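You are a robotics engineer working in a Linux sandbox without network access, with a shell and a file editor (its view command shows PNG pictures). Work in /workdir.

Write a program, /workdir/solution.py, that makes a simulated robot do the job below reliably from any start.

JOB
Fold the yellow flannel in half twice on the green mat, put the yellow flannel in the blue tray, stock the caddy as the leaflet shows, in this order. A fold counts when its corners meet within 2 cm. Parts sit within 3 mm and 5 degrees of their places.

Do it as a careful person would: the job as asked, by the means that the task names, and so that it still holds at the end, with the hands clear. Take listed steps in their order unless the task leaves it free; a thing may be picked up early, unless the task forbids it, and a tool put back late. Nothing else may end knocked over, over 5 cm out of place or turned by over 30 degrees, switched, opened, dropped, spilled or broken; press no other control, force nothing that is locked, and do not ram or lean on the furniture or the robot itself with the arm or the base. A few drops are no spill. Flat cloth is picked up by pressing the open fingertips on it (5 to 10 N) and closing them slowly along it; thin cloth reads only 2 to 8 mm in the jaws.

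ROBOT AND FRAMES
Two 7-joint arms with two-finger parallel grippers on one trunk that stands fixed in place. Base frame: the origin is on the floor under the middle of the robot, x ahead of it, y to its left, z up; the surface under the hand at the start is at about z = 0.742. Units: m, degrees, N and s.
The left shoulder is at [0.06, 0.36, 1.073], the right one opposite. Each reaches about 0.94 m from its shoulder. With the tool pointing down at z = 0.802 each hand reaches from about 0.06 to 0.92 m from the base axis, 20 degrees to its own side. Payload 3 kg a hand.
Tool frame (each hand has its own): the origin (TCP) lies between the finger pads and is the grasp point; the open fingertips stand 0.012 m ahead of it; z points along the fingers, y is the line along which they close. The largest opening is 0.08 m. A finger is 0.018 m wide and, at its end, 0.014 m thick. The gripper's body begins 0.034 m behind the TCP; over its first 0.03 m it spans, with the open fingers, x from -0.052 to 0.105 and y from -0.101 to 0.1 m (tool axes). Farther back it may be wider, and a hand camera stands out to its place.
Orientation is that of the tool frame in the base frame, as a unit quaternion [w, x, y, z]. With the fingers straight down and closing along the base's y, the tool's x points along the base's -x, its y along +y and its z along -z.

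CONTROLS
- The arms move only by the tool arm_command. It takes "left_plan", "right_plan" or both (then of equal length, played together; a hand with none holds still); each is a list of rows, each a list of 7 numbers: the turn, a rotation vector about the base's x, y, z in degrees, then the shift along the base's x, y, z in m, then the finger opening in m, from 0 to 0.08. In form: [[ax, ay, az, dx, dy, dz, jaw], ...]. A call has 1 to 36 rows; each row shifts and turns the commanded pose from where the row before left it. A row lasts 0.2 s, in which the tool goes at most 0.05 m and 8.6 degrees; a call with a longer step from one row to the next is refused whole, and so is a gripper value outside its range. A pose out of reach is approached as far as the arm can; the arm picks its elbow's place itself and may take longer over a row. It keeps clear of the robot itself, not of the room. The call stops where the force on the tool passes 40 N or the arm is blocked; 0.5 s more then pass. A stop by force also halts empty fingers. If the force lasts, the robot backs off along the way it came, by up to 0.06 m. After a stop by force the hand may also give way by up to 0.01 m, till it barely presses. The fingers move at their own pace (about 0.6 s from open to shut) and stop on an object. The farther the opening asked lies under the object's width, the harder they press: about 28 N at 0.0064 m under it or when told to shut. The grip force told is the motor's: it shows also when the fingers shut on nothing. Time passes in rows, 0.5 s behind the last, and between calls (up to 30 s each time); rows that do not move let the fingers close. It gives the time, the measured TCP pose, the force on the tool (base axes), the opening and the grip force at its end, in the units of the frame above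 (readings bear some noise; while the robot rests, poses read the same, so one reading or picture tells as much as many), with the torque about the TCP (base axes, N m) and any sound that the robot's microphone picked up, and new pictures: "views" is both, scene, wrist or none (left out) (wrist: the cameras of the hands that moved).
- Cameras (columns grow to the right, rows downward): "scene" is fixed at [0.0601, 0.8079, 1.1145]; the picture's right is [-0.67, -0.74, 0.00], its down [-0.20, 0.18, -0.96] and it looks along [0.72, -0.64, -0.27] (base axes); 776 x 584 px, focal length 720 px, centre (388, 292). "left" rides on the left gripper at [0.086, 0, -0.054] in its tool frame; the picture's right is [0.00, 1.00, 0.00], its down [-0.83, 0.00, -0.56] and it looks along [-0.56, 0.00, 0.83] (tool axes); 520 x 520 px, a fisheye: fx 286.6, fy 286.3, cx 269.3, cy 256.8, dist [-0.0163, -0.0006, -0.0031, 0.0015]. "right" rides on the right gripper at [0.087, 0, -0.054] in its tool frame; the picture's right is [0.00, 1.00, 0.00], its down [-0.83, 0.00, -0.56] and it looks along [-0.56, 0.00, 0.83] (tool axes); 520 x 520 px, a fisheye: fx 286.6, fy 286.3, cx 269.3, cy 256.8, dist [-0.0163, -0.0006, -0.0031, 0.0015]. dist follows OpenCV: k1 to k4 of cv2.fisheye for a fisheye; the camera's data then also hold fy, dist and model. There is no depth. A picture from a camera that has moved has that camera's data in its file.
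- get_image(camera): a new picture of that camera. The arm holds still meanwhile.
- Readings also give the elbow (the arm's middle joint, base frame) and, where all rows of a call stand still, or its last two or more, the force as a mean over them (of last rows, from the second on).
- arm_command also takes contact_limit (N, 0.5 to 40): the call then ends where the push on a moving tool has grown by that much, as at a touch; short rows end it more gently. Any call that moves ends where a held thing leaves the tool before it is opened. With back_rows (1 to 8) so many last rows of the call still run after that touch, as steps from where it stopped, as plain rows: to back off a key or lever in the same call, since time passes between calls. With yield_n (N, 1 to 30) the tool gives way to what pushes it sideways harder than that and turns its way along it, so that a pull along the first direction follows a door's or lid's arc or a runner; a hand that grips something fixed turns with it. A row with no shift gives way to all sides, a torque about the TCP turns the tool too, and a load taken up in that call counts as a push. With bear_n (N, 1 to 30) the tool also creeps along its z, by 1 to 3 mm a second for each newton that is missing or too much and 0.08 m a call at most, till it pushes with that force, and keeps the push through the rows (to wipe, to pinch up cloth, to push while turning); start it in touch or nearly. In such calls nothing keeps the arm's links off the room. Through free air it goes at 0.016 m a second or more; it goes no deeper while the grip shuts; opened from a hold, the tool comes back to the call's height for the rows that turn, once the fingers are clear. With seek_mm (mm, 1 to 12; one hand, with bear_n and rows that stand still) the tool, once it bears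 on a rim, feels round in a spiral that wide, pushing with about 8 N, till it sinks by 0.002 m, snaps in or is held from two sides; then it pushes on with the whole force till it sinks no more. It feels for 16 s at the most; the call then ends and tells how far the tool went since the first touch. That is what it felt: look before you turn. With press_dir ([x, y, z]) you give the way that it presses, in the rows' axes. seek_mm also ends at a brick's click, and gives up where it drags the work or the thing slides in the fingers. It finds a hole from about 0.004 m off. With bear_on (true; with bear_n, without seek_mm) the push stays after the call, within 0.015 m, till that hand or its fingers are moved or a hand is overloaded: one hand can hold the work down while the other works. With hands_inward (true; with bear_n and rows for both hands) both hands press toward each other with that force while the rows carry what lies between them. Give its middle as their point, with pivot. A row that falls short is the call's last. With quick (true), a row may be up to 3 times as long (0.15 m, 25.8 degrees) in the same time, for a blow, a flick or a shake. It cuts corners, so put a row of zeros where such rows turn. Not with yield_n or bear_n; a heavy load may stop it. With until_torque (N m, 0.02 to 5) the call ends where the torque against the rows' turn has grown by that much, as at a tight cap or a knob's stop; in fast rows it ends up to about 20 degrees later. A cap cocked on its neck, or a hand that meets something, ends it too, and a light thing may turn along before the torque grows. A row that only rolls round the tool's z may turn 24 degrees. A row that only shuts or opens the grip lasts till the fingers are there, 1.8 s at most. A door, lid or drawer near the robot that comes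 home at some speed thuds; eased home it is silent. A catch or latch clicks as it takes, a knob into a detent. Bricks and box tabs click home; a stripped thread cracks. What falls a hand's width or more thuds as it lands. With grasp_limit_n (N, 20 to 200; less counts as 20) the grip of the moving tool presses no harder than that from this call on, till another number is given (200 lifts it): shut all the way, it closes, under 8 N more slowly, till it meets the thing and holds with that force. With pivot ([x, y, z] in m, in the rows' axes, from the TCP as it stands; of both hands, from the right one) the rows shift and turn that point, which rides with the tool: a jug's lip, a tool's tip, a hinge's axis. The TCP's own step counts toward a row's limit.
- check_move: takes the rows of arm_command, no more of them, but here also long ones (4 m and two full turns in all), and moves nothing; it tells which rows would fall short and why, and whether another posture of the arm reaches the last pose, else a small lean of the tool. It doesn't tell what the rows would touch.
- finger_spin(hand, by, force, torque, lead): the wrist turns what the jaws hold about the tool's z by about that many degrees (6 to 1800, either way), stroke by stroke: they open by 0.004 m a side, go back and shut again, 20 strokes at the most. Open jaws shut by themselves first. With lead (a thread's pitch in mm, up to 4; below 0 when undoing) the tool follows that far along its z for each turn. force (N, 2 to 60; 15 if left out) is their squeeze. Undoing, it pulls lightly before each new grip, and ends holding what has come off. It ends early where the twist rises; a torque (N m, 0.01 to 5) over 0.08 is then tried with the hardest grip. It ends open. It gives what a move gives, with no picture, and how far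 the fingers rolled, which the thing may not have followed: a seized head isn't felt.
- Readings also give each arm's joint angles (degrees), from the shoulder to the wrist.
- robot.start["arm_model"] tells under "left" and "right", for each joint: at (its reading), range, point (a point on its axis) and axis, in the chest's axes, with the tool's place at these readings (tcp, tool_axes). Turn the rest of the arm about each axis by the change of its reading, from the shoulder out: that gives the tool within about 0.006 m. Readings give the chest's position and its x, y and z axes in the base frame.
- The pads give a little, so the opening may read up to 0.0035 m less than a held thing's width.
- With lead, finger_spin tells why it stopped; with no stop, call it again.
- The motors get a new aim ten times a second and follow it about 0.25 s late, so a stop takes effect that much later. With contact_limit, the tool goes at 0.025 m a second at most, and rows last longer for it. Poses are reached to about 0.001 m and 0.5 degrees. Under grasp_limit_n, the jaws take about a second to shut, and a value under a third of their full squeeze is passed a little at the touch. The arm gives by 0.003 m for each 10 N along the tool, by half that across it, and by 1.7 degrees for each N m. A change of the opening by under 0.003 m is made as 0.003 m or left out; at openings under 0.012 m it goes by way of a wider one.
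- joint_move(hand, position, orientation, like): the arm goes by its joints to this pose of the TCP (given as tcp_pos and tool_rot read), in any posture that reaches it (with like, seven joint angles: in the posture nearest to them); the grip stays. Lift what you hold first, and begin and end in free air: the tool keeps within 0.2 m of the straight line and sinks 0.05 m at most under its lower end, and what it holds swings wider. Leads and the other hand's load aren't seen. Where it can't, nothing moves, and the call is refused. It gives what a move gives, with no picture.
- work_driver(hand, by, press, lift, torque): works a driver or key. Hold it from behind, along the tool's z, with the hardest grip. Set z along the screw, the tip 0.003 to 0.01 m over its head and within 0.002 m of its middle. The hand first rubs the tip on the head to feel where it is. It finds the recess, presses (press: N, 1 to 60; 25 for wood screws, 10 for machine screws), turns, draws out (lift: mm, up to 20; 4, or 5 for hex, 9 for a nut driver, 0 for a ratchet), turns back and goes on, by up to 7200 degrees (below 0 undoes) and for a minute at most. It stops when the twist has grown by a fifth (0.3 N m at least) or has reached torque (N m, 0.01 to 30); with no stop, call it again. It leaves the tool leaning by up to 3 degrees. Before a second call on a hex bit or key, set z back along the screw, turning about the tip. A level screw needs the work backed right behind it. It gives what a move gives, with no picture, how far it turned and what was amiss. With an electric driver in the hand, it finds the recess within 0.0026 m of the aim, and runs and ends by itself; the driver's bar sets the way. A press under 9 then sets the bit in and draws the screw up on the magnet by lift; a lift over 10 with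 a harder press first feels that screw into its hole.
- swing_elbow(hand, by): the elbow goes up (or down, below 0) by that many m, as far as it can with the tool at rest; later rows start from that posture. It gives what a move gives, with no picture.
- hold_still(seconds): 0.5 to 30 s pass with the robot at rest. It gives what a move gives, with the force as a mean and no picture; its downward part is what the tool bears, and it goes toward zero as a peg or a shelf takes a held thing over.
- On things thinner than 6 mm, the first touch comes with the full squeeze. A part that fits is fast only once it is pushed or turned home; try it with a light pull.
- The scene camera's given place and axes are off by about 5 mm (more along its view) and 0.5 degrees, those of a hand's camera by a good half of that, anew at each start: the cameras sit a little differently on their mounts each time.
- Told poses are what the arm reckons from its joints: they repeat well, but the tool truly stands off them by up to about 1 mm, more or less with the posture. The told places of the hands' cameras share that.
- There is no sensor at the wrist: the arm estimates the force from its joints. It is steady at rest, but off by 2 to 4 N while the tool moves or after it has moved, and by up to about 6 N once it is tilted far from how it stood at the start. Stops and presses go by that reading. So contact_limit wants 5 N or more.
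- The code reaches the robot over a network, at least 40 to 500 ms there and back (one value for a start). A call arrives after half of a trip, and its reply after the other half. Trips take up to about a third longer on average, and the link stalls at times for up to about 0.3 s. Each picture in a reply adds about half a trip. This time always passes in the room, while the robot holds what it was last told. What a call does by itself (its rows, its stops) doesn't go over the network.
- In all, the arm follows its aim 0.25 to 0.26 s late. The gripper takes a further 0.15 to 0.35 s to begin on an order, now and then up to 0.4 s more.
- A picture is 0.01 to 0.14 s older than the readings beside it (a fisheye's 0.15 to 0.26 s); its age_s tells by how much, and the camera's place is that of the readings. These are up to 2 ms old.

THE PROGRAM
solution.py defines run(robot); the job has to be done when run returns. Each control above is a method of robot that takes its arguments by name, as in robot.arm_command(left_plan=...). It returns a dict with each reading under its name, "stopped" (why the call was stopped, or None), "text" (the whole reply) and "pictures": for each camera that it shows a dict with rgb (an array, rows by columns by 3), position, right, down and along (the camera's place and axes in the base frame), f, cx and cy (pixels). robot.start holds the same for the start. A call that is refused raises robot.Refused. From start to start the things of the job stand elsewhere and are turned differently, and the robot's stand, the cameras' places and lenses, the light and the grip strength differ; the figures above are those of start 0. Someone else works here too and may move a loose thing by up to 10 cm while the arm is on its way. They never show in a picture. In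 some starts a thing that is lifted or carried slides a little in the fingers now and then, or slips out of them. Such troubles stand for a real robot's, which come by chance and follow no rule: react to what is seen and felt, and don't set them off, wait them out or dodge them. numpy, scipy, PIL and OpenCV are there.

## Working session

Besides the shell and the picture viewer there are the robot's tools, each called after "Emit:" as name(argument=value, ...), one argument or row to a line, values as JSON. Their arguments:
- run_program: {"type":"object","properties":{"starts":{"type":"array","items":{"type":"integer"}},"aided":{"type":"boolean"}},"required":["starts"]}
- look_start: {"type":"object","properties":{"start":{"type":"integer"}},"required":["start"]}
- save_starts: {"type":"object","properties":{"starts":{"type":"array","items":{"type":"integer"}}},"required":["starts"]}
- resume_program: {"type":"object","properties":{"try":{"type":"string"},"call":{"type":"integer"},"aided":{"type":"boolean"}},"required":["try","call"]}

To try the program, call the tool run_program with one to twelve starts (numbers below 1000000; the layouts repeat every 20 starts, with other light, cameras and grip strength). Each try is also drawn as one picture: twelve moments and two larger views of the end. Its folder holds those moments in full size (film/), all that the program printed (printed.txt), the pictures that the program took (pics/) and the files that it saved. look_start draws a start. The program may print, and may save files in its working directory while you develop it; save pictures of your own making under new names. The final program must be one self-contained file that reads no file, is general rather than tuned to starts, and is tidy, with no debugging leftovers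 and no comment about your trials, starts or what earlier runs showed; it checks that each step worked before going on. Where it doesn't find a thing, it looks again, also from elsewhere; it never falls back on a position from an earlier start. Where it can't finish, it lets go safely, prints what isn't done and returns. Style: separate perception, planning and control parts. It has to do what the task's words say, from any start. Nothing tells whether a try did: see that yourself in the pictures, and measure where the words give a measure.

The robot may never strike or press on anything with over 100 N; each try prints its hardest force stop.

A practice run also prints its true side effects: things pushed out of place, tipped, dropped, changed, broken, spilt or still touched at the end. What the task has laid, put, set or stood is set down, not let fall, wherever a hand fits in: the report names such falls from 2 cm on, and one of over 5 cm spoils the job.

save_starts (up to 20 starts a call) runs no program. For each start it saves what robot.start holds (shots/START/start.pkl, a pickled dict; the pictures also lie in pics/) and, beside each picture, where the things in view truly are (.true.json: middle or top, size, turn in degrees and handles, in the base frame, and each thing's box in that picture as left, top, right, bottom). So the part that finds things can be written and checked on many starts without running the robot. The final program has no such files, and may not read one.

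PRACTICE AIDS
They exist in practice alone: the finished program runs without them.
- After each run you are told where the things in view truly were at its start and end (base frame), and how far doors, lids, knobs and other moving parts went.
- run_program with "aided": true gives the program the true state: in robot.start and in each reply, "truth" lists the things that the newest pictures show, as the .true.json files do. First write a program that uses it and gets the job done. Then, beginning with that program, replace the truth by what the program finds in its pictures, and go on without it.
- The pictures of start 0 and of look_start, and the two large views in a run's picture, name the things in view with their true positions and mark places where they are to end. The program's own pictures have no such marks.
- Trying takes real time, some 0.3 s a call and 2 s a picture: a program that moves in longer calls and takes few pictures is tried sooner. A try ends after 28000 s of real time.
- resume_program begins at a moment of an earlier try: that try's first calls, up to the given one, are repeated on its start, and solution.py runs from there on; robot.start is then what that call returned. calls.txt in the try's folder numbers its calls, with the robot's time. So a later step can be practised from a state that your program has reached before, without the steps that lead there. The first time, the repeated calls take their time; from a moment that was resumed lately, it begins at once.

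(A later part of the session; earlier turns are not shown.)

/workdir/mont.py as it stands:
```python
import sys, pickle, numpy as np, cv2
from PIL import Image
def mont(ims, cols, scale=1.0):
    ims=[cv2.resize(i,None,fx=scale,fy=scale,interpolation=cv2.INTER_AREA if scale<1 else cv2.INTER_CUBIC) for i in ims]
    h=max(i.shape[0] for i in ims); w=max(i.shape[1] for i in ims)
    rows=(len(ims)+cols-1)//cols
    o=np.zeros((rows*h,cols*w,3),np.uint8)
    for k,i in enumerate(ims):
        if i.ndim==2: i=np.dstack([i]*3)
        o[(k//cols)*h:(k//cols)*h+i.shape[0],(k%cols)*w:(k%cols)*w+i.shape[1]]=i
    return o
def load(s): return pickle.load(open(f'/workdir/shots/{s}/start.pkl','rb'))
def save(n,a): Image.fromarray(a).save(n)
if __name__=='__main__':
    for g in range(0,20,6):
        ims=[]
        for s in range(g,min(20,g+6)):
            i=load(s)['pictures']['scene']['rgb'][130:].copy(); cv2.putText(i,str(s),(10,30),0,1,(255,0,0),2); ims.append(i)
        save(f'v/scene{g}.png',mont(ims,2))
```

View /workdir/v/scene12.png

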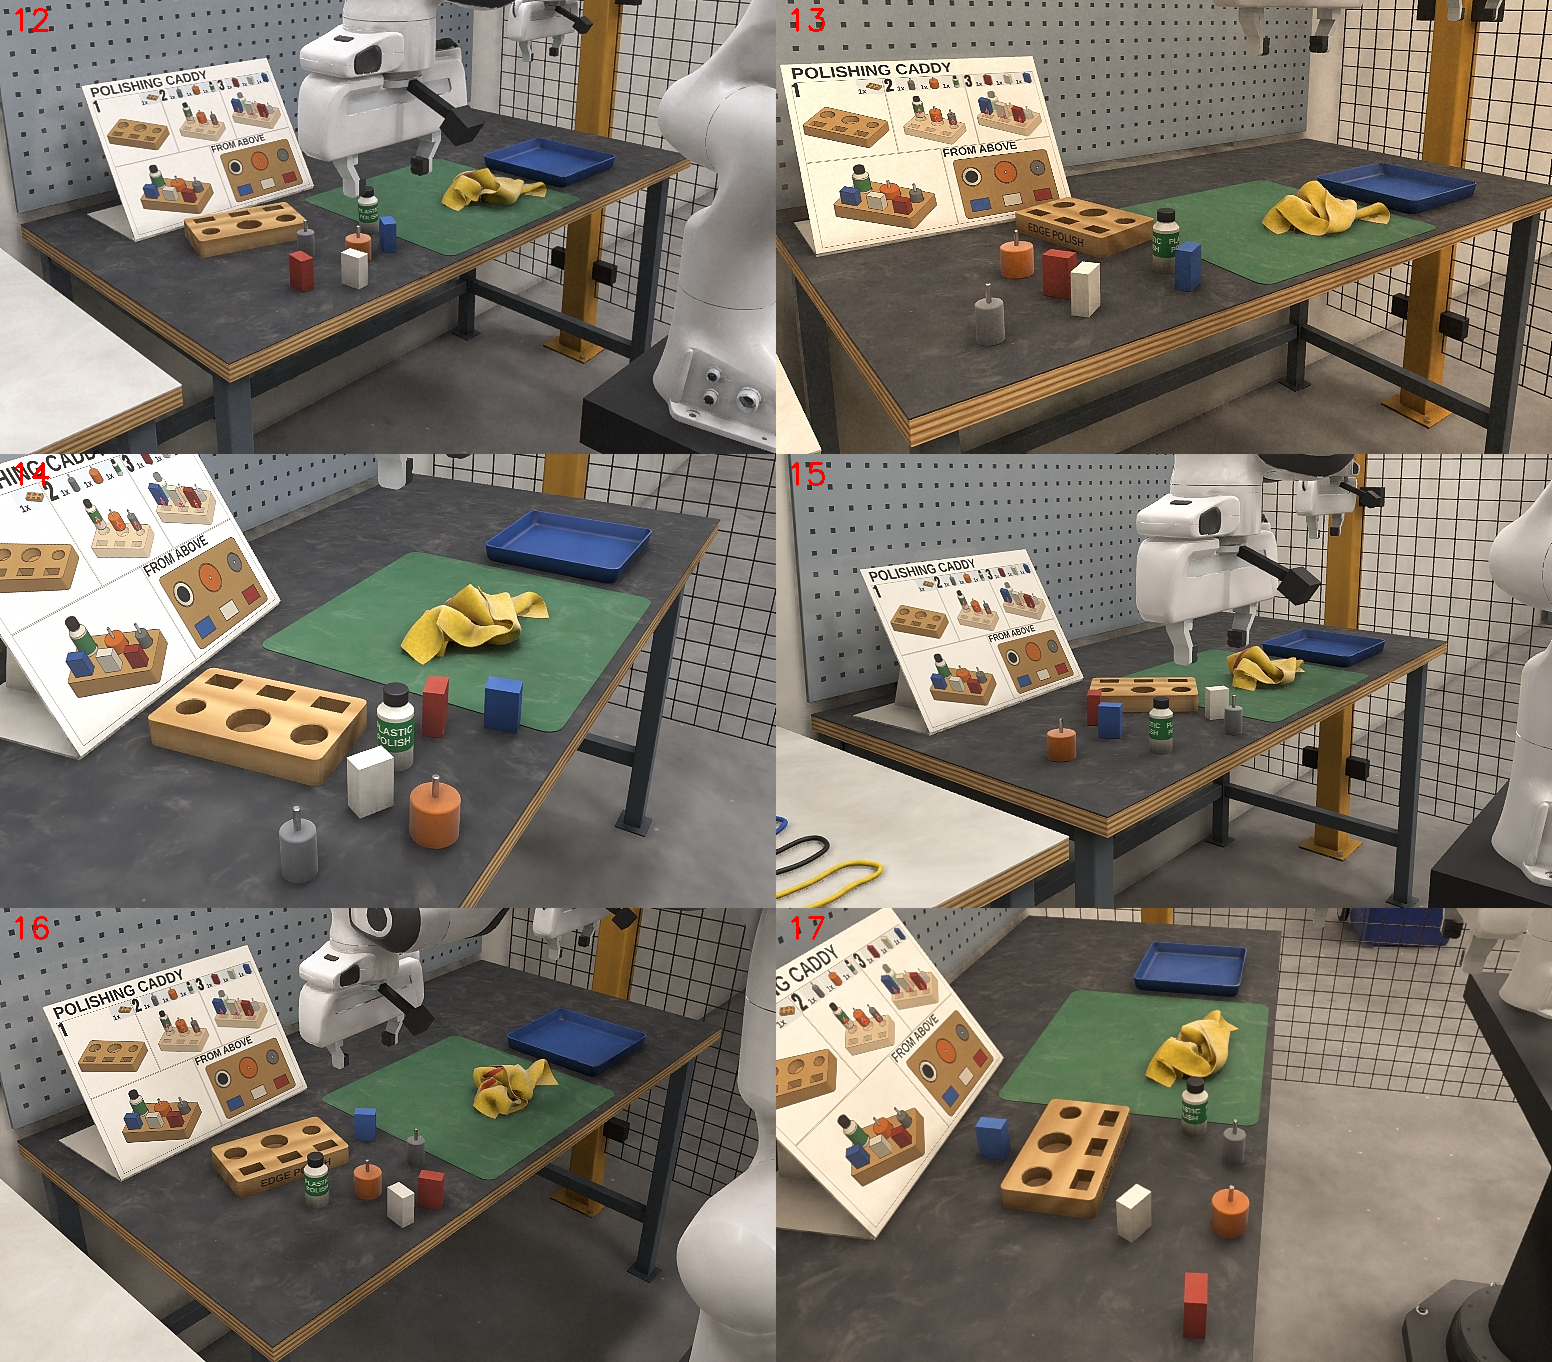

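```bash
cd /workdir; python3 -c "
from mont import *
ims=[]
for s in range(20):
    p=load(s)['pictures']['right']
    i=p['rgb']
    hsv=cv2.cvtColor(i,cv2.COLOR_RGB2HSV)
    m=((hsv[...,0]>18)&(hsv[...,0]<35)&(hsv[...,1]>130)&(hsv[...,2]>90)).astype(np.uint8)
    n,l,st,c=cv2.connectedComponentsWithStats(m)
    k=1+np.argmax(st[1:,4]); x,y=c[k].astype(int)
    P=np.pad(i,((150,150),(150,150),(0,0)))
    cr=P[y+150-75:y+150+75,x+150-100:x+150+100].copy()
    cr=cv2.resize(cr,None,fx=2,fy=2,interpolation=cv2.INTER_CUBIC)
    cv2.putText(cr,str(s),(10,30),0,1,(255,0,0),2)
    ims.append(cr)
save('v/a.png',mont(ims,4))
"
```

```text
(no output)
```

View /workdir/v/a.png

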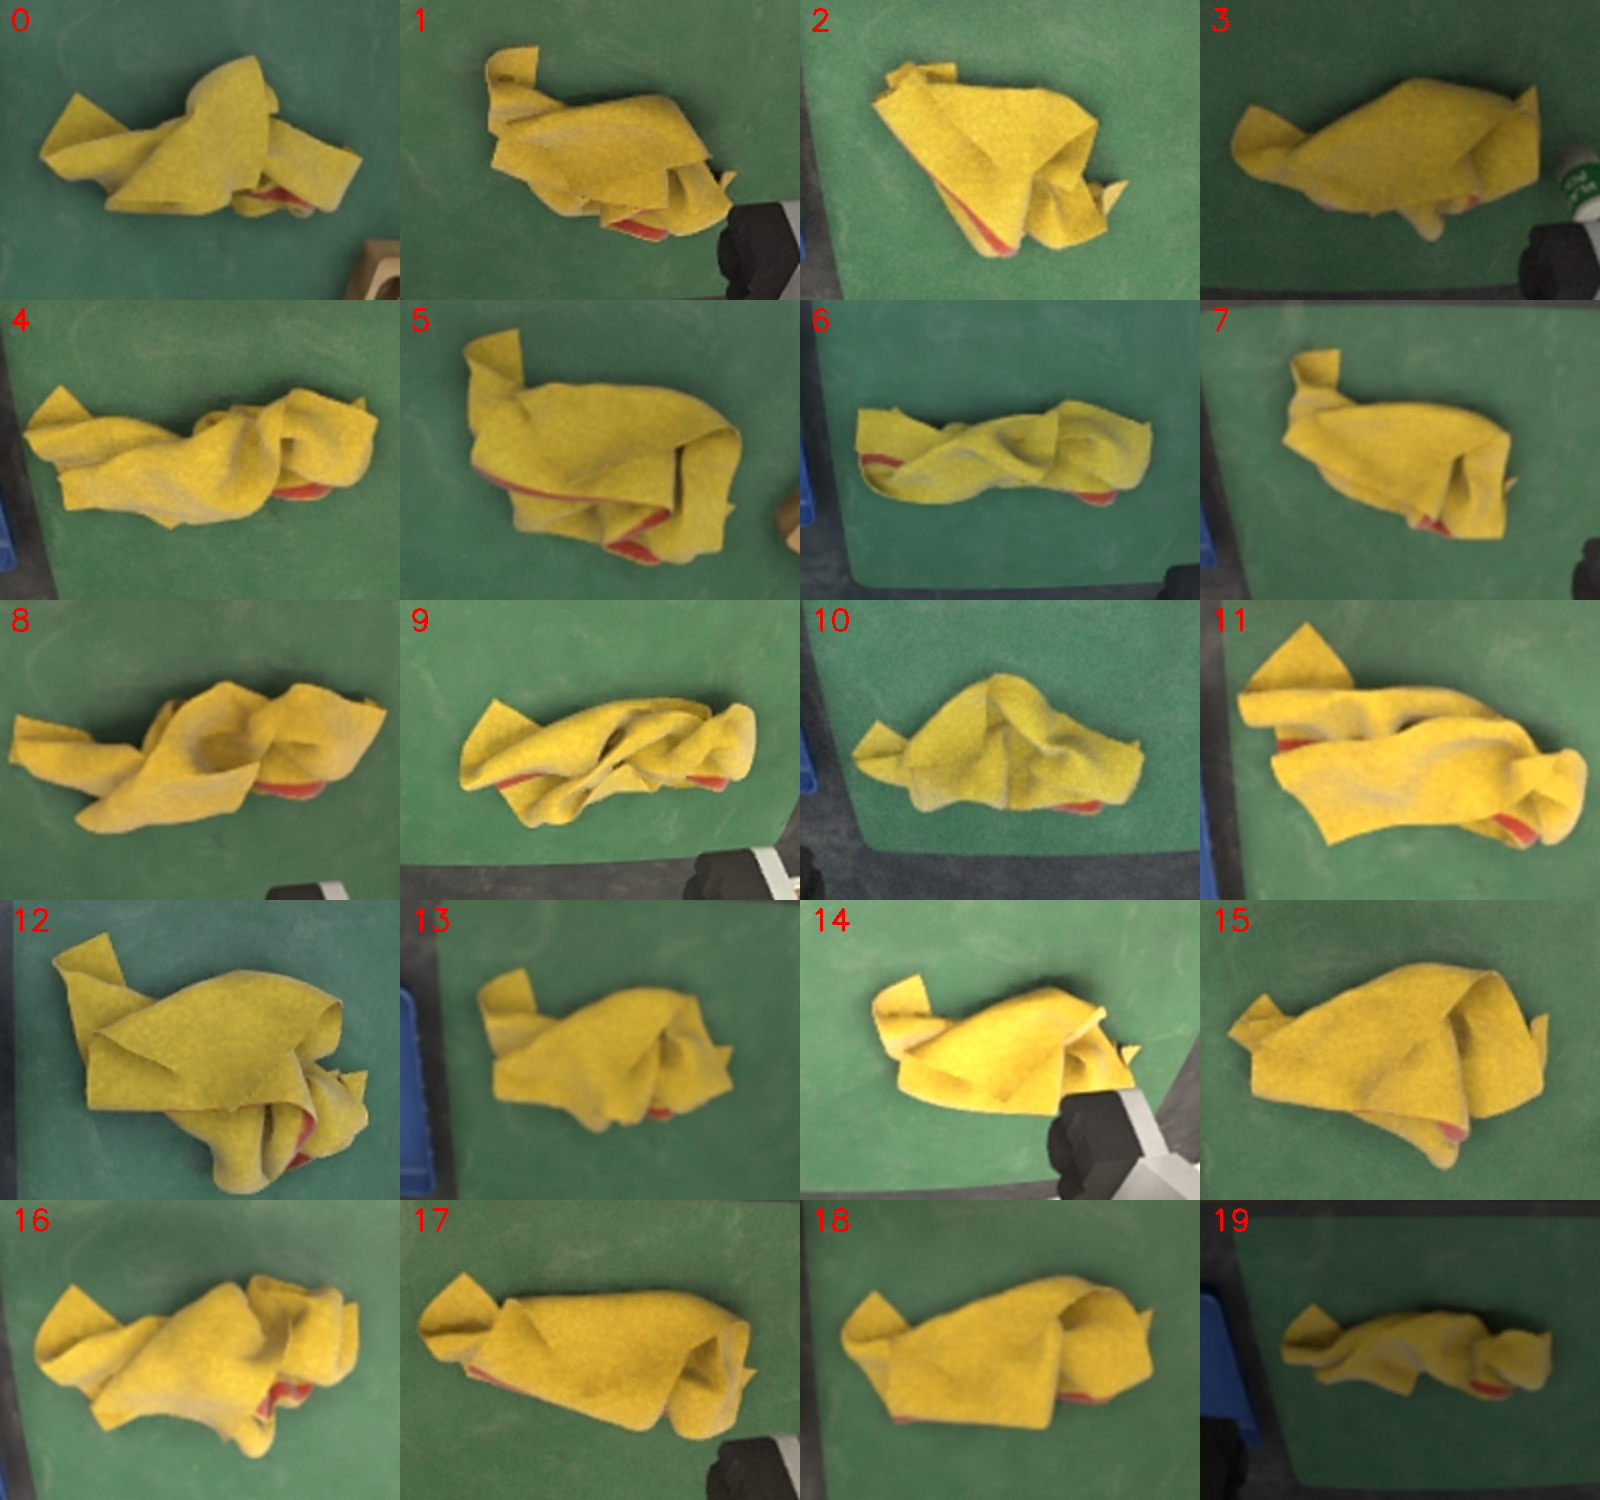

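```bash
cd /workdir; cat > dev.py <<'E'
import numpy as np, time, pickle, os
from scipy.spatial.transform import Rotation as Rot
def quat2R(q): return Rot.from_quat([q[1],q[2],q[3],q[0]])
DOWN=Rot.from_matrix(np.diag([-1.,1,-1]))
def down(yaw=0,tilt=None):
    r=Rot.from_euler('z',yaw,degrees=True)*DOWN
    if tilt is not None: r=Rot.from_rotvec(tilt,degrees=True)*r
    return r
class R:
    def __init__(s,robot):
        s.r=robot; s.last=robot.start; s.n=0
        s.jaw={h:float(robot.start[h+'_gripper_width']) for h in('left','right')}
        for h in s.jaw:
            if robot.start[h+'_gripper_force']>5: s.jaw[h]=0.0
            s.jaw[h]=min(max(s.jaw[h],0),0.08)
    def pos(s,h): return np.array(s.last[h+'_tcp_pos'],float)
    def rot(s,h): return quat2R(s.last[h+'_tool_rot'])
    def rows(s,h,way,n):
        p,r=s.pos(h),s.rot(h); out=[]
        for (tp,tr,j),k in zip(way,n):
            tp=p if tp is None else np.array(tp,float); tr=r if tr is None else tr
            rv=(tr*r.inv()).as_rotvec(degrees=True)
            j0=s.jaw[h]; j=j0 if j is None else j
            for i in range(k): out.append([*(rv/k),*((tp-p)/k),j])
            s.jaw[h]=j; p,r=tp,tr
        return [[float(v) for v in x] for x in out]
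    def count(s,h,way,step,turn):
        p,r=s.pos(h),s.rot(h); n=[]
        for tp,tr,j in way:
            tp=p if tp is None else np.array(tp,float); tr=r if tr is None else tr
            n.append(max(1,int(np.ceil(max(np.linalg.norm(tp-p)/step,np.degrees((tr*r.inv()).magnitude())/turn)))))
            p,r=tp,tr
        return n
    def go(s,left=None,right=None,step=0.045,turn=8,views=None,**kw):
        W={h:(w if isinstance(w,list) else [w]) for h,w in(('left',left),('right',right)) if w is not None}
        n=np.max([s.count(h,w,step,turn) for h,w in W.items()],axis=0)
        P={h:s.rows(h,w,n) for h,w in W.items()}
        N=int(sum(n))
        for a in range(0,N,36):
            k=dict(kw)
            if views and a+36>=N: k['views']=views
            s.call('arm_command',**{h+'_plan':p[a:a+36] for h,p in P.items()},**k)
            if s.last['stopped']: break
        return s.last
    def call(s,name,**kw):
        t=time.time()
        o=getattr(s.r,name)(**kw); s.n+=1
        if 'left_tcp_pos' in o: s.last=o
        print(f"[{s.n}] {name} t={o.get('clock')} real={time.time()-t:.1f} stop={o.get('stopped')}",
          *[f"{h[0]}:{o[h+'_tcp_pos']} F{o[h+'_ft_force']} w{o[h+'_gripper_width']} g{o[h+'_gripper_force']}" for h in('left','right') if h+'_plan' in kw and h+'_tcp_pos' in o])
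        return o
    def img(s,c): return s.call('get_image',camera=c)
def thing(o,name):
    for t in o['truth'] if isinstance(o['truth'],list) else o['truth']['things']:
        if t['name']==name: return t
E
cat > solution.py <<'E'
import sys; sys.path.insert(0,'/workdir')
from dev import *
def run(robot):
    r=R(robot)
    print(os.getcwd(), type(robot.start['truth']))
    f=thing(robot.start,'yellow flannel'); print(f)
    c=np.array(f['own_corners'][2]); m=np.array(f['centre'])
    o=r.go(right=([m[0]-0.0,m[1],0.92],down(0),0.08),views='both')
    print(o['text'])
    r.go(right=([m[0]-0.03,m[1],0.92],down(0,[0,30,0]),0.08),views='wrist')
    p=c+np.array([0.015,-0.003,0])
    r.go(right=[([p[0],p[1],0.80],down(0),0.03),([p[0],p[1],0.762],down(0),0.03)],views='wrist')
    o=r.call('arm_command',right_plan=[[0,0,0,0,0,0,0.03]]*8,bear_n=6,views='wrist')
    print(o['text'])
    o=r.call('arm_command',right_plan=[[0,0,0,0,0,0,j] for j in (0.024,0.018,0.012,0.006,0,0,0,0)],bear_n=6,views='both')
    r.jaw['right']=0
    print(o['text']); print(thing(o,'yellow flannel'))
    o=r.go(right=([p[0],p[1],0.85],None,None),step=0.02,views='both');print(thing(o,'yellow flannel'))
    o=r.go(right=([0.72,-0.05,1.25],None,None),step=0.04,views='both');print(thing(o,'yellow flannel'))
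    r.call('hold_still',seconds=2)
    o=r.img('scene');print(thing(o,'yellow flannel'))
    o=r.img('left');print(o['text'])
E
```

```text
(no output)
```

Emit:
run_program(
  starts=[0],
  aided=true,
)

```text
start 0: the program ran to its end; ended at 22 s after 10 calls; force stops 0; side effects: pk cloth is still touched; picture: runs/002_start0/film.png
truly, at the start (base frame, m): yellow flannel middle [0.716, -0.055, 0.763], its own corners [[0.7, 0.059, 0.743], [0.766, -0.032, 0.745], [0.677, -0.169, 0.743], [0.727, -0.04, 0.784]], 20% lying open; green mat top [0.758, -0.02, 0.742], turned -90.0 degrees; tray top [0.728, -0.36, 0.744], turned -90.0 degrees; polishing caddy middle [0.847, 0.21, 0.758], turned 90.0 degrees; polish bottle middle [0.674, 0.305, 0.783], turned -44.0 degrees; large felt bob middle [0.567, 0.485, 0.771], turned -173.0 degrees; small felt bob middle [0.702, 0.447, 0.773], turned -116.0 degrees; compound bar middle [0.615, 0.239, 0.767], turned 113.0 degrees; compound bar middle [0.631, 0.386, 0.767], turned 55.0 degrees; compound bar middle [0.752, 0.365, 0.767], turned 10.0 degrees; blue tray middle [0.728, -0.36, 0.755], turned -90.0 degrees
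truly, at the end (base frame, m): yellow flannel middle [0.741, -0.057, 0.989], its own corners [[0.748, -0.024, 0.783], [0.788, -0.121, 0.917], [0.705, -0.063, 1.206], [0.786, -0.105, 0.929]], 10% lying open; green mat top [0.758, -0.02, 0.742], turned -90.0 degrees; tray top [0.728, -0.36, 0.744], turned -90.0 degrees; polishing caddy middle [0.847, 0.21, 0.758], turned 90.0 degrees; polish bottle middle [0.674, 0.305, 0.783], turned -44.0 degrees; large felt bob middle [0.567, 0.485, 0.771], turned -173.0 degrees; small felt bob middle [0.702, 0.447, 0.773], turned -116.0 degrees; compound bar middle [0.615, 0.239, 0.767], turned 113.0 degrees; compound bar middle [0.631, 0.386, 0.767], turned 55.0 degrees; compound bar middle [0.752, 0.365, 0.767], turned 10.0 degrees
1697, 0.7559] F[-0.3, 1.8, 5.2] w0.0021 g28.3
clock: 12.7
left_tcp_pos: [0.4658, 0.2939, 1.0562]
left_tool_rot: [0.001, 0.002, 1.0, 0.001]
left_ft_force: [-0.7, -0.2, -1.0]
left_mean force: [-0.77, -0.07, -1.02]
left_torque: [0.01, -0.17, -0.06]
left_gripper_width: 0.08
left_gripper_force: 0.0
left_joint angles: [4.0, -22.9, 5.1, 144.7, 2.2, 58.0, 7.3]
left_elbow: [0.013, 0.356, 1.3958]
right_tcp_pos: [0.6923, -0.1697, 0.7559]
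right_tool_rot: [0.0, -0.003, 1.0, 0.002]
right_ft_force: [-0.3, 1.8, 5.2]
right_mean force: [-1.15, 1.45, 5.64]
right_torque: [0.28, 0.04, -0.14]
right_gripper_width: 0.0021
right_gripper_force: 28.3
right_joint angles: [12.5, 46.5, 4.4, 98.8, -5.2, 34.8, 19.5]
right_elbow: [0.3379, -0.292, 1.2311]
right joints allow a turn about the tool's z of: [130.0, -260.0]
chest position: [-0.0, 0.0, 1.0731]
chest axes: [[1.0, 0.0, 0.0001], [0.0, 1.0, -0.0001], [-0.0001, 0.0001, 1.0]]
{'name': 'yellow flannel', 'centre': [0.715, -0.057, 0.762], 'corners': [[0.681, -0.17, 0.753], [0.767, -0.144, 0.757], [0.751, 0.056, 0.75], [0.703, 0.064, 0.754]], 'top_z': 0.802, 'own_corners': [[0.7, 0.059, 0.743], [0.766, -0.032, 0.745], [0.681, -0.17, 0.753], [0.718, -0.046, 0.786]], 'lies_open': 0.21}
[6] arm_command t=14.8 real=6.1 stop=None r:[0.6914, -0.1743, 0.8469] F[-0.9, -0.6, -1.1] w0.0021 g28.0
{'name': 'yellow flannel', 'centre': [0.712, -0.059, 0.772], 'corners': [[0.761, -0.152, 0.794], [0.751, 0.055, 0.751], [0.704, 0.063, 0.754], [0.679, -0.175, 0.844]], 'top_z': 0.853, 'own_corners': [[0.701, 0.059, 0.743], [0.766, -0.032, 0.745], [0.679, -0.175, 0.844], [0.707, -0.039, 0.785]], 'lies_open': 0.2}
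[7] arm_command t=18.2 real=11.0 stop=None r:[0.7159, -0.0629, 1.2095] F[-0.4, 0.1, -0.5] w0.002 g28.2
{'name': 'yellow flannel', 'centre': [0.742, -0.056, 0.989], 'corners': [[0.775, -0.122, 0.915], [0.787, 0.012, 0.874], [0.693, -0.036, 0.871], [0.688, -0.091, 0.897]], 'top_z': 1.206, 'own_corners': [[0.767, -0.038, 0.785], [0.775, -0.122, 0.915], [0.704, -0.063, 1.206], [0.775, -0.106, 0.928]], 'lies_open': 0.09}
[8] hold_still t=21.2 real=4.1 stop=None
[9] get_image t=None real=1.5 stop=None
{'name': 'yellow flannel', 'centre': [0.742, -0.061, 0.989], 'corners': [[0.706, -0.116, 0.897], [0.796, -0.122, 0.918], [0.77, 0.018, 0.874], [0.742, 0.018, 0.85]], 'top_z': 1.206, 'own_corners': [[0.749, -0.035, 0.782], [0.796, -0.122, 0.918], [0.705, -0.063, 1.206], [0.793, -0.106, 0.93]], 'lies_open': 0.09}
[10] get_image t=None real=1.8 stop=None
taken
```

```bash
cd /workdir; ls -R runs/002_start0; head -c 5000 runs/002_start0/printed.txt; cat runs/002_start0/calls.txt
```

```text
runs/002_start0:
calls.txt
film
film.png
pics
printed.txt
solution.py

runs/002_start0/film:
00_0s.png
01_3s.png
02_3s.png
03_10s.png
04_13s.png
05_13s.png
06_15s.png
07_15s.png
08_18s.png
09_21s.png
10_21s.png
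11_22s.png

runs/002_start0/pics:
000_left.json
000_left.png
000_right.json
000_right.png
000_scene.json
000_scene.png
001_right.json
001_right.png
001_scene.json
001_scene.png
002_right.json
002_right.png
003_right.json
003_right.png
004_right.json
004_right.png
006_right.json
006_right.png
006_scene.json
006_scene.png
007_right.json
007_right.png
007_scene.json
007_scene.png
008_right.json
008_right.png
008_scene.json
008_scene.png
010_scene.json
010_scene.png
011_left.json
011_left.png
/workdir/runs/002_start0 <class 'list'>
{'name': 'yellow flannel', 'centre': [0.716, -0.055, 0.763], 'corners': [[0.677, -0.169, 0.743], [0.724, -0.193, 0.743], [0.751, 0.056, 0.75], [0.703, 0.064, 0.754]], 'top_z': 0.804, 'own_corners': [[0.7, 0.059, 0.743], [0.766, -0.032, 0.745], [0.677, -0.169, 0.743], [0.727, -0.04, 0.784]], 'lies_open': 0.2}
[1] arm_command t=2.6 real=3.4 stop=None r:[0.7162, -0.0562, 0.9197] F[-0.4, -0.7, -0.8] w0.08 g0.1
clock: 2.6
left_tcp_pos: [0.4659, 0.2938, 1.0562]
left_tool_rot: [0.001, 0.002, 1.0, 0.001]
left_ft_force: [0.5, 0.2, -1.2]
left_torque: [-0.03, -0.14, 0.01]
left_gripper_width: 0.08
left_gripper_force: 0.0
left_joint angles: [4.0, -22.9, 5.1, 144.7, 2.2, 58.0, 7.3]
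left_elbow: [0.013, 0.356, 1.3958]
right_tcp_pos: [0.7162, -0.0562, 0.9197]
right_tool_rot: [0.0, 0.001, 1.0, 0.0]
right_ft_force: [-0.4, -0.7, -0.8]
right_torque: [0.14, 0.07, -0.24]
right_gripper_width: 0.08
right_gripper_force: 0.1
right_joint angles: [19.3, 40.2, 7.2, 82.2, -5.5, 57.9, 27.8]
right_elbow: [0.3079, -0.2621, 1.261]
right joints allow a turn about the tool's z of: [100.0, -260.0]
chest position: [0.0001, -0.0001, 1.0731]
chest axes: [[1.0, 0.0, 0.0], [0.0, 1.0, 0.0], [0.0, 0.0, 1.0]]
[2] arm_command t=5.2 real=2.6 stop=None r:[0.6859, -0.0542, 0.9203] F[0.3, 0.2, -0.2] w0.08 g0.0
[3] arm_command t=7.4 real=3.2 stop=None r:[0.6916, -0.1711, 0.7615] F[-0.4, 0.1, -0.4] w0.0296 g0.0
[4] arm_command t=9.8 real=6.0 stop=None r:[0.6917, -0.1717, 0.7558] F[-2.9, -2.2, 5.6] w0.0293 g0.0
clock: 9.8
left_tcp_pos: [0.4656, 0.2938, 1.0563]
left_tool_rot: [0.001, 0.002, 1.0, 0.001]
left_ft_force: [-0.9, -0.1, -1.0]
left_mean force: [-0.79, -0.05, -1.02]
left_torque: [-0.01, -0.19, -0.05]
left_gripper_width: 0.08
left_gripper_force: 0.1
left_joint angles: [4.0, -22.9, 5.1, 144.7, 2.2, 58.0, 7.3]
left_elbow: [0.013, 0.356, 1.3958]
right_tcp_pos: [0.6917, -0.1717, 0.7558]
right_tool_rot: [0.002, -0.002, 1.0, 0.003]
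right_ft_force: [-2.9, -2.2, 5.6]
right_mean force: [-2.49, -1.59, 4.34]
right_torque: [0.24, -0.04, -0.17]
right_gripper_width: 0.0293
right_gripper_force: 0.0
right_joint angles: [12.4, 46.3, 4.3, 99.3, -5.2, 34.4, 19.5]
right_elbow: [0.337, -0.2921, 1.2319]
right joints allow a turn about the tool's z of: [130.0, -260.0]
chest position: [-0.0002, -0.0001, 1.0731]
chest axes: [[1.0, 0.0, 0.0003], [0.0, 1.0, 0.0], [-0.0003, 0.0, 1.0]]
[5] arm_command t=12.7 real=6.9 stop=None r:[0.6923, -0.1697, 0.7559] F[-0.3, 1.8, 5.2] w0.0021 g28.3
clock: 12.7
left_tcp_pos: [0.4658, 0.2939, 1.0562]
left_tool_rot: [0.001, 0.002, 1.0, 0.001]
left_ft_force: [-0.7, -0.2, -1.0]
left_mean force: [-0.77, -0.07, -1.02]
left_torque: [0.01, -0.17, -0.06]
left_gripper_width: 0.08
left_gripper_force: 0.0
left_joint angles: [4.0, -22.9, 5.1, 144.7, 2.2, 58.0, 7.3]
left_elbow: [0.013, 0.356, 1.3958]
right_tcp_pos: [0.6923, -0.1697, 0.7559]
right_tool_rot: [0.0, -0.003, 1.0, 0.002]
right_ft_force: [-0.3, 1.8, 5.2]
right_mean force: [-1.15, 1.45, 5.64]
right_torque: [0.28, 0.04, -0.14]
right_gripper_width: 0.0021
right_gripper_force: 28.3
right_joint angles: [12.5, 46.5, 4.4, 98.8, -5.2, 34.8, 19.5]
right_elbow: [0.3379, -0.292, 1.2311]
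right joints allow a turn about the tool's z of: [130.0, -260.0]
chest position: [-0.0, 0.0, 1.0731]
chest axes: [[1.0, 0.0, 0.0001], [0.0, 1.0, -0.0001], [-0.0001, 0.0001, 1.0]]
{'name': 'yellow flannel', 'centre': [0.715, -0.057, 0.762], 'corners': [[0.681, -0.17, 0.753], [0.767, -0.144, 0.757], [0.751, 0.056, 0.75], [0.703, 0.064, 0.754]], 'top_z': 0.802, 'own_corners': [[0.7, 0.059, 0.743], [0.766, -0.032, 0.745], [0.681, -0.17, 0.753], [0.718, -0.046, 0.786]], 'lies_open': 0.21}
[6] arm_command t=14.8 real=6.1 stop=None r:[0.6914, -0.1743, 0.8469] F[-0.9, -0.6, -1.1] w0.0021 g28.0
{'name': 'yellow flannel', 'centre': [0.712, -0.059, 0.772], 'corners': [[0.761, -0.152, 0.794], [0.751, 0.055, 0.751], [0.704, 0.063, 0.754], [0.679, -0.175, 0.844]], 'top_z': 0.853, 'own_corners': [[0.701, 0.059, 0.743], [0.766, -0.032, 0.745], [0.679, -0.175, 0.844], [0.707, -0.039, 0.785]], 'lies_open': 0.2}
[7] arm_command t=18.2 real=11.0 stop=None r:[0.7159, -0.0629, 1.2095] F[-0.4, 0.1, -0.5] w0.002 g28.2
{'name': 'yellow flannel', 'centre': [0.742, -0.056, 0.989], 'corners': [[0.775, -0.122, 0.915], [0.787, 0.012, 0.874], [0.693, -0.036, 0.871], [0.688, -0.091, 0.897]], 'top_z': 1.206, 'own_corners': [[0.767, -0.038, 0.785], [0.775, -0.122, 0.915], [0.704, -0.063, 1.206], [0.775, -0.106, 0.928]], 'lies_open': 0.09}
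[8] hold_still t=21.2 real=4.1 stop=None
[9] get_image t=None real=1.5 stop=None
{'name': 'yellow flannel', 'centre': [0.742, -0.061, 0.989], 'corners': [[0.706, -0.116, 0.897], [0.796, -0.122, 0.918], [0.77, 0.018, 0.874], [0.742, 0.018, 0.85]], 'top_z': 1.206, 'own_corners': [[0.749, -0.035, 0.782], [0.796, -0.122, 0.918], [0.705, -0.063, 1.206], [0.793, -0.106, 0.93]], 'lies_open': 0.09}
[10] get_image t=None real=1.8 stop=None
taken
1 2.6 s arm_command
2 5.2 s arm_command
3 7.4 s arm_command
4 9.8 s arm_command
5 12.7 s arm_command
6 14.8 s arm_command
7 18.2 s arm_command
8 21.2 s hold_still
9 21.4 s get_image
10 21.8 s get_image
```

View /workdir/runs/002_start0/film.png

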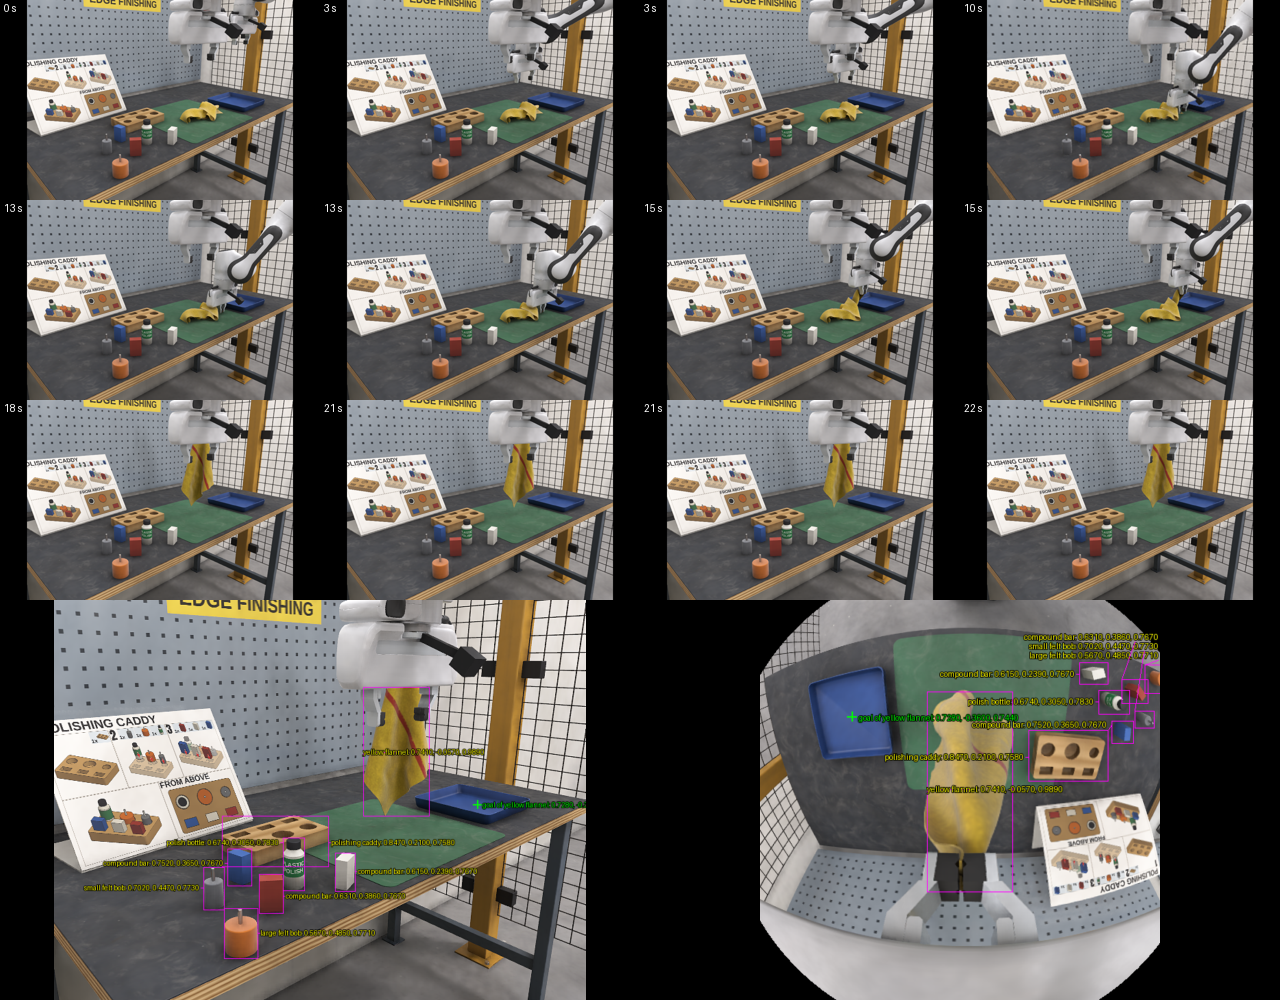

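```bash
cd /workdir; cat > show.py <<'E'
import sys,glob
from mont import *
# usage: show.py run cols scale name1 name2 ...   (names may be globs)
d=glob.glob(f'/workdir/runs/{sys.argv[1]}*')[0]; cols=int(sys.argv[2]); sc=float(sys.argv[3])
ims=[]
for n in sys.argv[4:]:
    fs=sorted(glob.glob(f'{d}/pics/{n}.png')) or sorted(glob.glob(f'{d}/{n}.png'))
    for f in fs:
        i=np.array(Image.open(f).convert('RGB'))
        i=cv2.resize(i,None,fx=sc,fy=sc,interpolation=cv2.INTER_AREA if sc<1 else cv2.INTER_CUBIC)
        cv2.putText(i,f.split('/')[-1][:-4],(5,18),0,0.6,(255,0,255),2); ims.append(i)
save('/workdir/v/a.png',mont(ims,cols))
E
python3 show.py 002 3 1 001_right 002_right 003_right 004_right 006_right 007_right
```

```text
(no output)
```

View /workdir/v/a.png

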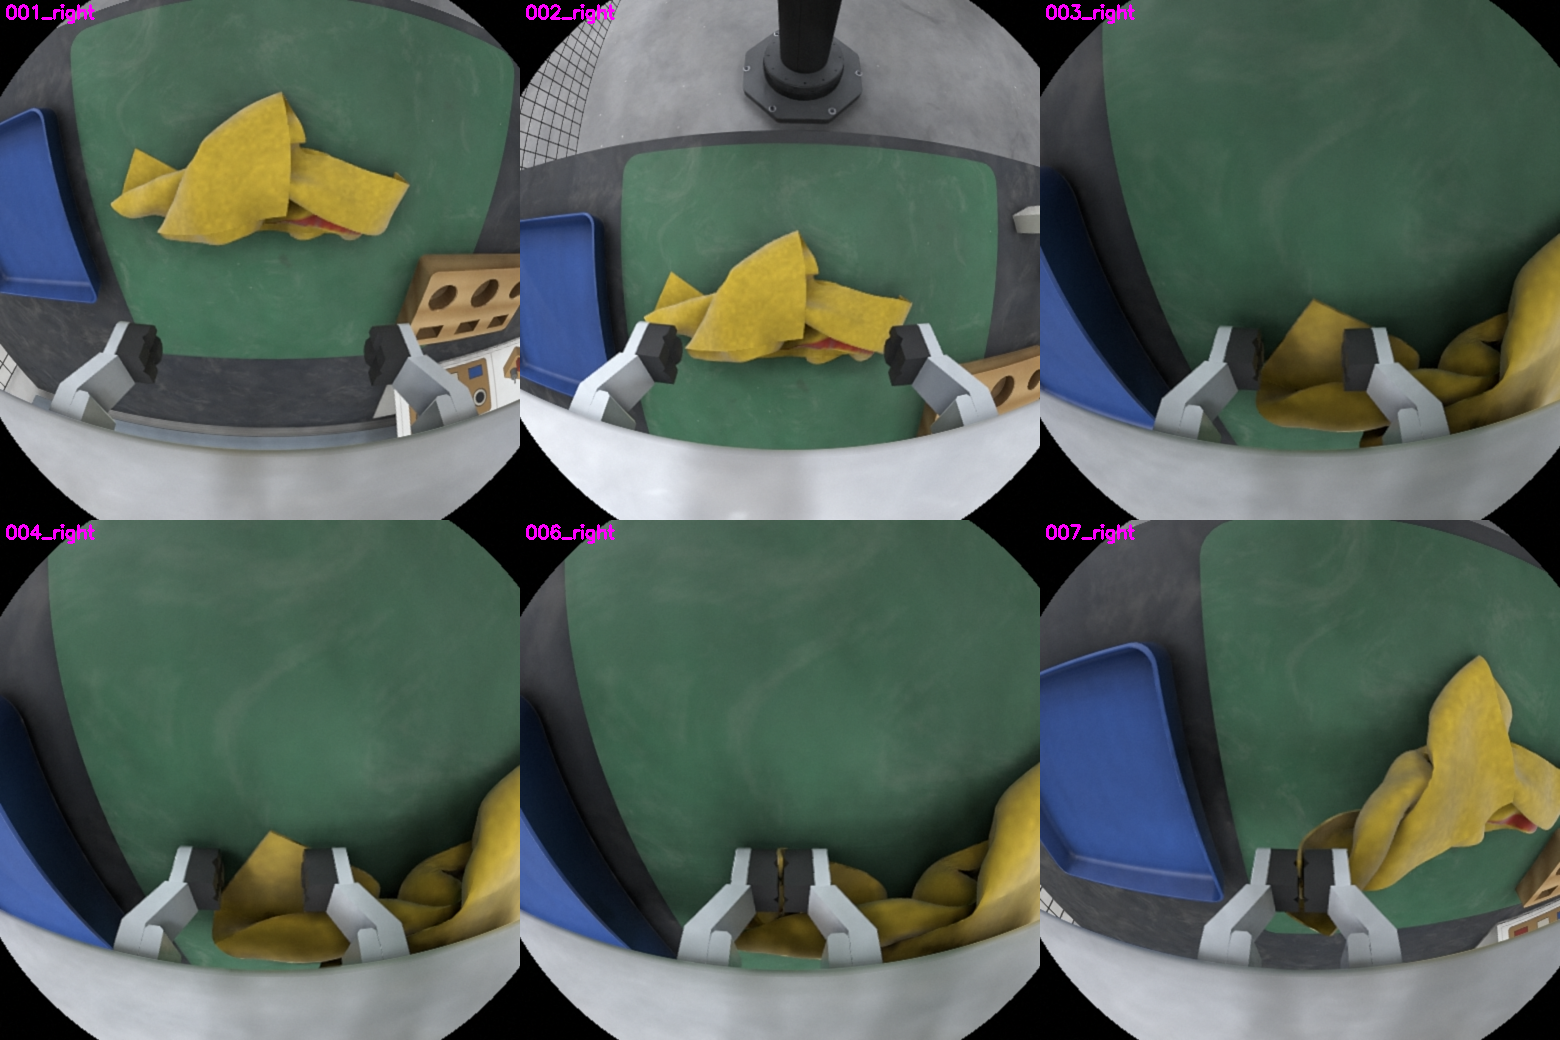

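```bash
cd /workdir; cat > solution.py <<'E'
import sys; sys.path.insert(0,'/workdir')
from dev import *
def camrot(along,right):
    # tool rotation such that the camera looks along 'along'
    a=np.array(along,float);a/=np.linalg.norm(a); r=np.array(right,float); r-=a*(r@a); r/=np.linalg.norm(r); d=np.cross(a,r)
    C=np.array([[0,1,0],[-0.827,0,-0.563],[-0.563,0,0.827]]).T
    return Rot.from_matrix(np.array([r,d,a]).T@C.T)
def run(robot):
    r=R(robot)
    # left hand looks at the right hand from the side
    L=down(-90,[-56,0,0])
    r.go(right=([0.55,-0.2,1.0],down(0),0.08),left=([0.55,0.10,1.05],L,0.08))
    r.img('left')
    r.go(right=([0.55,-0.12,1.0],down(90),0.08)); r.img('left')
    r.go(right=([0.55,-0.12,1.05],down(45),0.03)); r.img('left')
    r.go(right=([0.55,-0.3,1.05],down(0),0.08),left=([0.7,0.25,0.95],down(0),0.08),views='wrist')
    r.go(left=([0.8,0.21,0.88],down(0),0.08),views='wrist')
    r.go(left=([0.85,0.33,0.95],down(0,[0,-20,0]),0.08),views='wrist')
    o=r.go(left=[([0.7,0.25,0.95],down(90),0.08),([0.7,0.25,0.95],down(179),0.08)],views='wrist');print(o['text'])
    o=r.go(left=([0.83,0.21,0.87],down(180,[0,-25,0]),0.08),views='both');print(o['text'])
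    print(r.call('check_move',left_plan=[[0,0,0,0.05,0,0,0.08]]*5))
E
```

```text
(no output)
```

Emit:
run_program(
  starts=[0],
  aided=true,
)

```text
start 0: the program ran to its end; ended at 24 s after 12 calls; force stops 0; side effects: none; picture: runs/003_start0/film.png
truly, at the start (base frame, m): yellow flannel middle [0.716, -0.055, 0.763], its own corners [[0.7, 0.059, 0.743], [0.766, -0.032, 0.745], [0.677, -0.169, 0.743], [0.727, -0.04, 0.784]], 20% lying open; green mat top [0.758, -0.02, 0.742], turned -90.0 degrees; tray top [0.728, -0.36, 0.744], turned -90.0 degrees; polishing caddy middle [0.847, 0.21, 0.758], turned 90.0 degrees; polish bottle middle [0.674, 0.305, 0.783], turned -44.0 degrees; large felt bob middle [0.567, 0.485, 0.771], turned -173.0 degrees; small felt bob middle [0.702, 0.447, 0.773], turned -116.0 degrees; compound bar middle [0.615, 0.239, 0.767], turned 113.0 degrees; compound bar middle [0.631, 0.386, 0.767], turned 55.0 degrees; compound bar middle [0.752, 0.365, 0.767], turned 10.0 degrees; blue tray middle [0.728, -0.36, 0.755], turned -90.0 degrees
truly, at the end (base frame, m): yellow flannel middle [0.716, -0.055, 0.763], its own corners [[0.7, 0.059, 0.743], [0.766, -0.032, 0.745], [0.677, -0.169, 0.743], [0.727, -0.04, 0.784]], 20% lying open; green mat top [0.758, -0.02, 0.742], turned -90.0 degrees; tray top [0.728, -0.36, 0.744], turned -90.0 degrees; polishing caddy middle [0.847, 0.21, 0.758], turned 90.0 degrees; polish bottle middle [0.674, 0.305, 0.783], turned -44.0 degrees; large felt bob middle [0.567, 0.485, 0.771], turned -173.0 degrees; small felt bob middle [0.702, 0.447, 0.773], turned -116.0 degrees; compound bar middle [0.615, 0.239, 0.767], turned 113.0 degrees; compound bar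 middle [0.631, 0.386, 0.767], turned 55.0 degrees; compound bar middle [0.752, 0.365, 0.767], turned 10.0 degrees; blue tray middle [0.728, -0.36, 0.755], turned -90.0 degrees; leaflet middle [1.093, 0.369, 0.873], turned -83.0 degrees
ght_joint angles: [3.8, -7.7, 3.1, 130.6, 0.8, 57.4, 6.2]
right_elbow: [0.099, -0.3531, 1.3969]
left joints allow a turn about the tool's z of: [330.0, 0.0]
chest position: [0.0001, -0.0001, 1.0731]
chest axes: [[1.0, 0.0, 0.0], [0.0, 1.0, 0.0], [0.0, 0.0, 1.0]]
[12] check_move t=None real=0.4 stop=None
{'stopped': None, 'text': 'left hand would fall short: row 1, 2, 3, 4, 5 (row 1: joint 7 at its end (1 is at the shoulder); short by 0.049 m and 0.0 degrees; no clear posture reaches the last pose from here)', 'left hand would fall short': 'row 1, 2, 3, 4, 5 (row 1: joint 7 at its end (1 is at the shoulder); short by 0.049 m and 0.0 degrees; no clear posture reaches the last pose from here)', 'truth': [{'name': 'yellow flannel', 'centre': [0.716, -0.055, 0.763], 'corners': [[0.677, -0.169, 0.743], [0.724, -0.193, 0.743], [0.751, 0.056, 0.75], [0.703, 0.064, 0.754]], 'top_z': 0.804, 'own_corners': [[0.7, 0.059, 0.743], [0.766, -0.032, 0.745], [0.677, -0.169, 0.743], [0.727, -0.04, 0.784]], 'lies_open': 0.2}, {'name': 'green mat', 'top': [0.758, -0.02, 0.742], 'size': [0.42, 0.41], 'yaw': -90.0}, {'name': 'tray', 'top': [0.728, -0.36, 0.744], 'size': [0.211, 0.211], 'yaw': -90.0}, {'name': 'polishing caddy', 'centre': [0.847, 0.21, 0.758], 'size': [0.2, 0.12, 0.032], 'yaw': 90.0, 'tilt': 1, 'foot_top_z': [0.74, 0.775]}, {'name': 'polish bottle', 'centre': [0.674, 0.305, 0.783], 'size': [0.036, 0.036, 0.086], 'yaw': -44.0, 'tilt': 0, 'foot_top_z': [0.74, 0.826]}, {'name': 'large felt bob', 'centre': [0.567, 0.485, 0.771], 'size': [0.044, 0.044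, 0.062], 'yaw': -173.0, 'tilt': 0, 'foot_top_z': [0.74, 0.802]}, {'name': 'small felt bob', 'centre': [0.702, 0.447, 0.773], 'size': [0.03, 0.03, 0.066], 'yaw': -116.0, 'tilt': 0, 'foot_top_z': [0.74, 0.806]}, {'name': 'compound bar', 'centre': [0.615, 0.239, 0.767], 'size': [0.036, 0.022, 0.055], 'yaw': 113.0, 'tilt': 0, 'foot_top_z': [0.74, 0.795]}, {'name': 'compound bar', 'centre': [0.631, 0.386, 0.767], 'size': [0.036, 0.022, 0.055], 'yaw': 55.0, 'tilt': 0, 'foot_top_z': [0.74, 0.795]}, {'name': 'compound bar', 'centre': [0.752, 0.365, 0.767], 'size': [0.036, 0.022, 0.055], 'yaw': 10.0, 'tilt': 0, 'foot_top_z': [0.74, 0.795]}, {'name': 'blue tray', 'centre': [0.728, -0.36, 0.755], 'size': [0.225, 0.225, 0.03], 'yaw': -90.0, 'tilt': 0, 'foot_top_z': [0.74, 0.77]}, {'name': 'leaflet', 'centre': [1.093, 0.369, 0.873], 'size': [0.42, 0.193, 0.265], 'yaw': -83.0, 'tilt': 0, 'foot_top_z': [0.74, 1.005]}], 'pictures': {}}
```

```bash
cd /workdir; ls runs/003*/pics/*.png | xargs -n1 basename | tr '\n' ' '; grep -E '^\[|left_joint' runs/003*/printed.txt | cut -c1-200; python3 show.py 003 3 1 '00[1-9]_left' '01*_left'
```

```text
000_left.png 000_right.png 000_scene.png 002_left.png 005_left.png 007_left.png 008_left.png 008_right.png 010_left.png 011_left.png 012_left.png 014_left.png 014_scene.png [1] arm_command t=3.3 real=2.2 stop=None l:[0.5501, 0.1001, 1.0505] F[-3.3, 1.8, -0.5] w0.08 g0.0 r:[0.5488, -0.2, 1.0004] F[-0.5, -0.4, 0.3] w0.08 g0.0
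[2] get_image t=None real=2.1 stop=None
[3] arm_command t=6.8 real=2.0 stop=None r:[0.5514, -0.1194, 0.9998] F[-0.5, -0.6, -1.6] w0.08 g0.1
[4] get_image t=None real=1.9 stop=None
[5] arm_command t=9.0 real=1.3 stop=None r:[0.55, -0.1202, 1.0502] F[-0.6, 0.1, -0.6] w0.0296 g0.1
[6] get_image t=None real=1.5 stop=None
[7] arm_command t=12.7 real=4.1 stop=None l:[0.6994, 0.2495, 0.9493] F[-0.8, 1.0, -0.2] w0.08 g0.1 r:[0.5493, -0.2996, 1.0503] F[-0.6, 0.0, -0.9] w0.08 g0.0
[8] arm_command t=15.1 real=2.8 stop=None l:[0.8001, 0.2097, 0.8806] F[1.0, -1.2, -1.6] w0.08 g0.0
[9] arm_command t=17.5 real=3.0 stop=None l:[0.8504, 0.3303, 0.9496] F[0.5, 1.4, -0.1] w0.08 g0.1
[10] arm_command t=22.8 real=5.7 stop=None l:[0.7006, 0.249, 0.9489] F[0.1, -0.6, -0.8] w0.08 g0.0
left_joint angles: [68.3, 88.5, -99.1, 96.9, 87.6, 99.1, 118.8]
[11] arm_command t=23.8 real=3.0 stop=None l:[0.7006, 0.249, 0.949] F[0.0, -0.5, -0.7] w0.08 g0.0
left_joint angles: [68.3, 88.5, -99.0, 96.8, 87.5, 99.1, 118.8]
[12] check_move t=None real=0.4 stop=None
```

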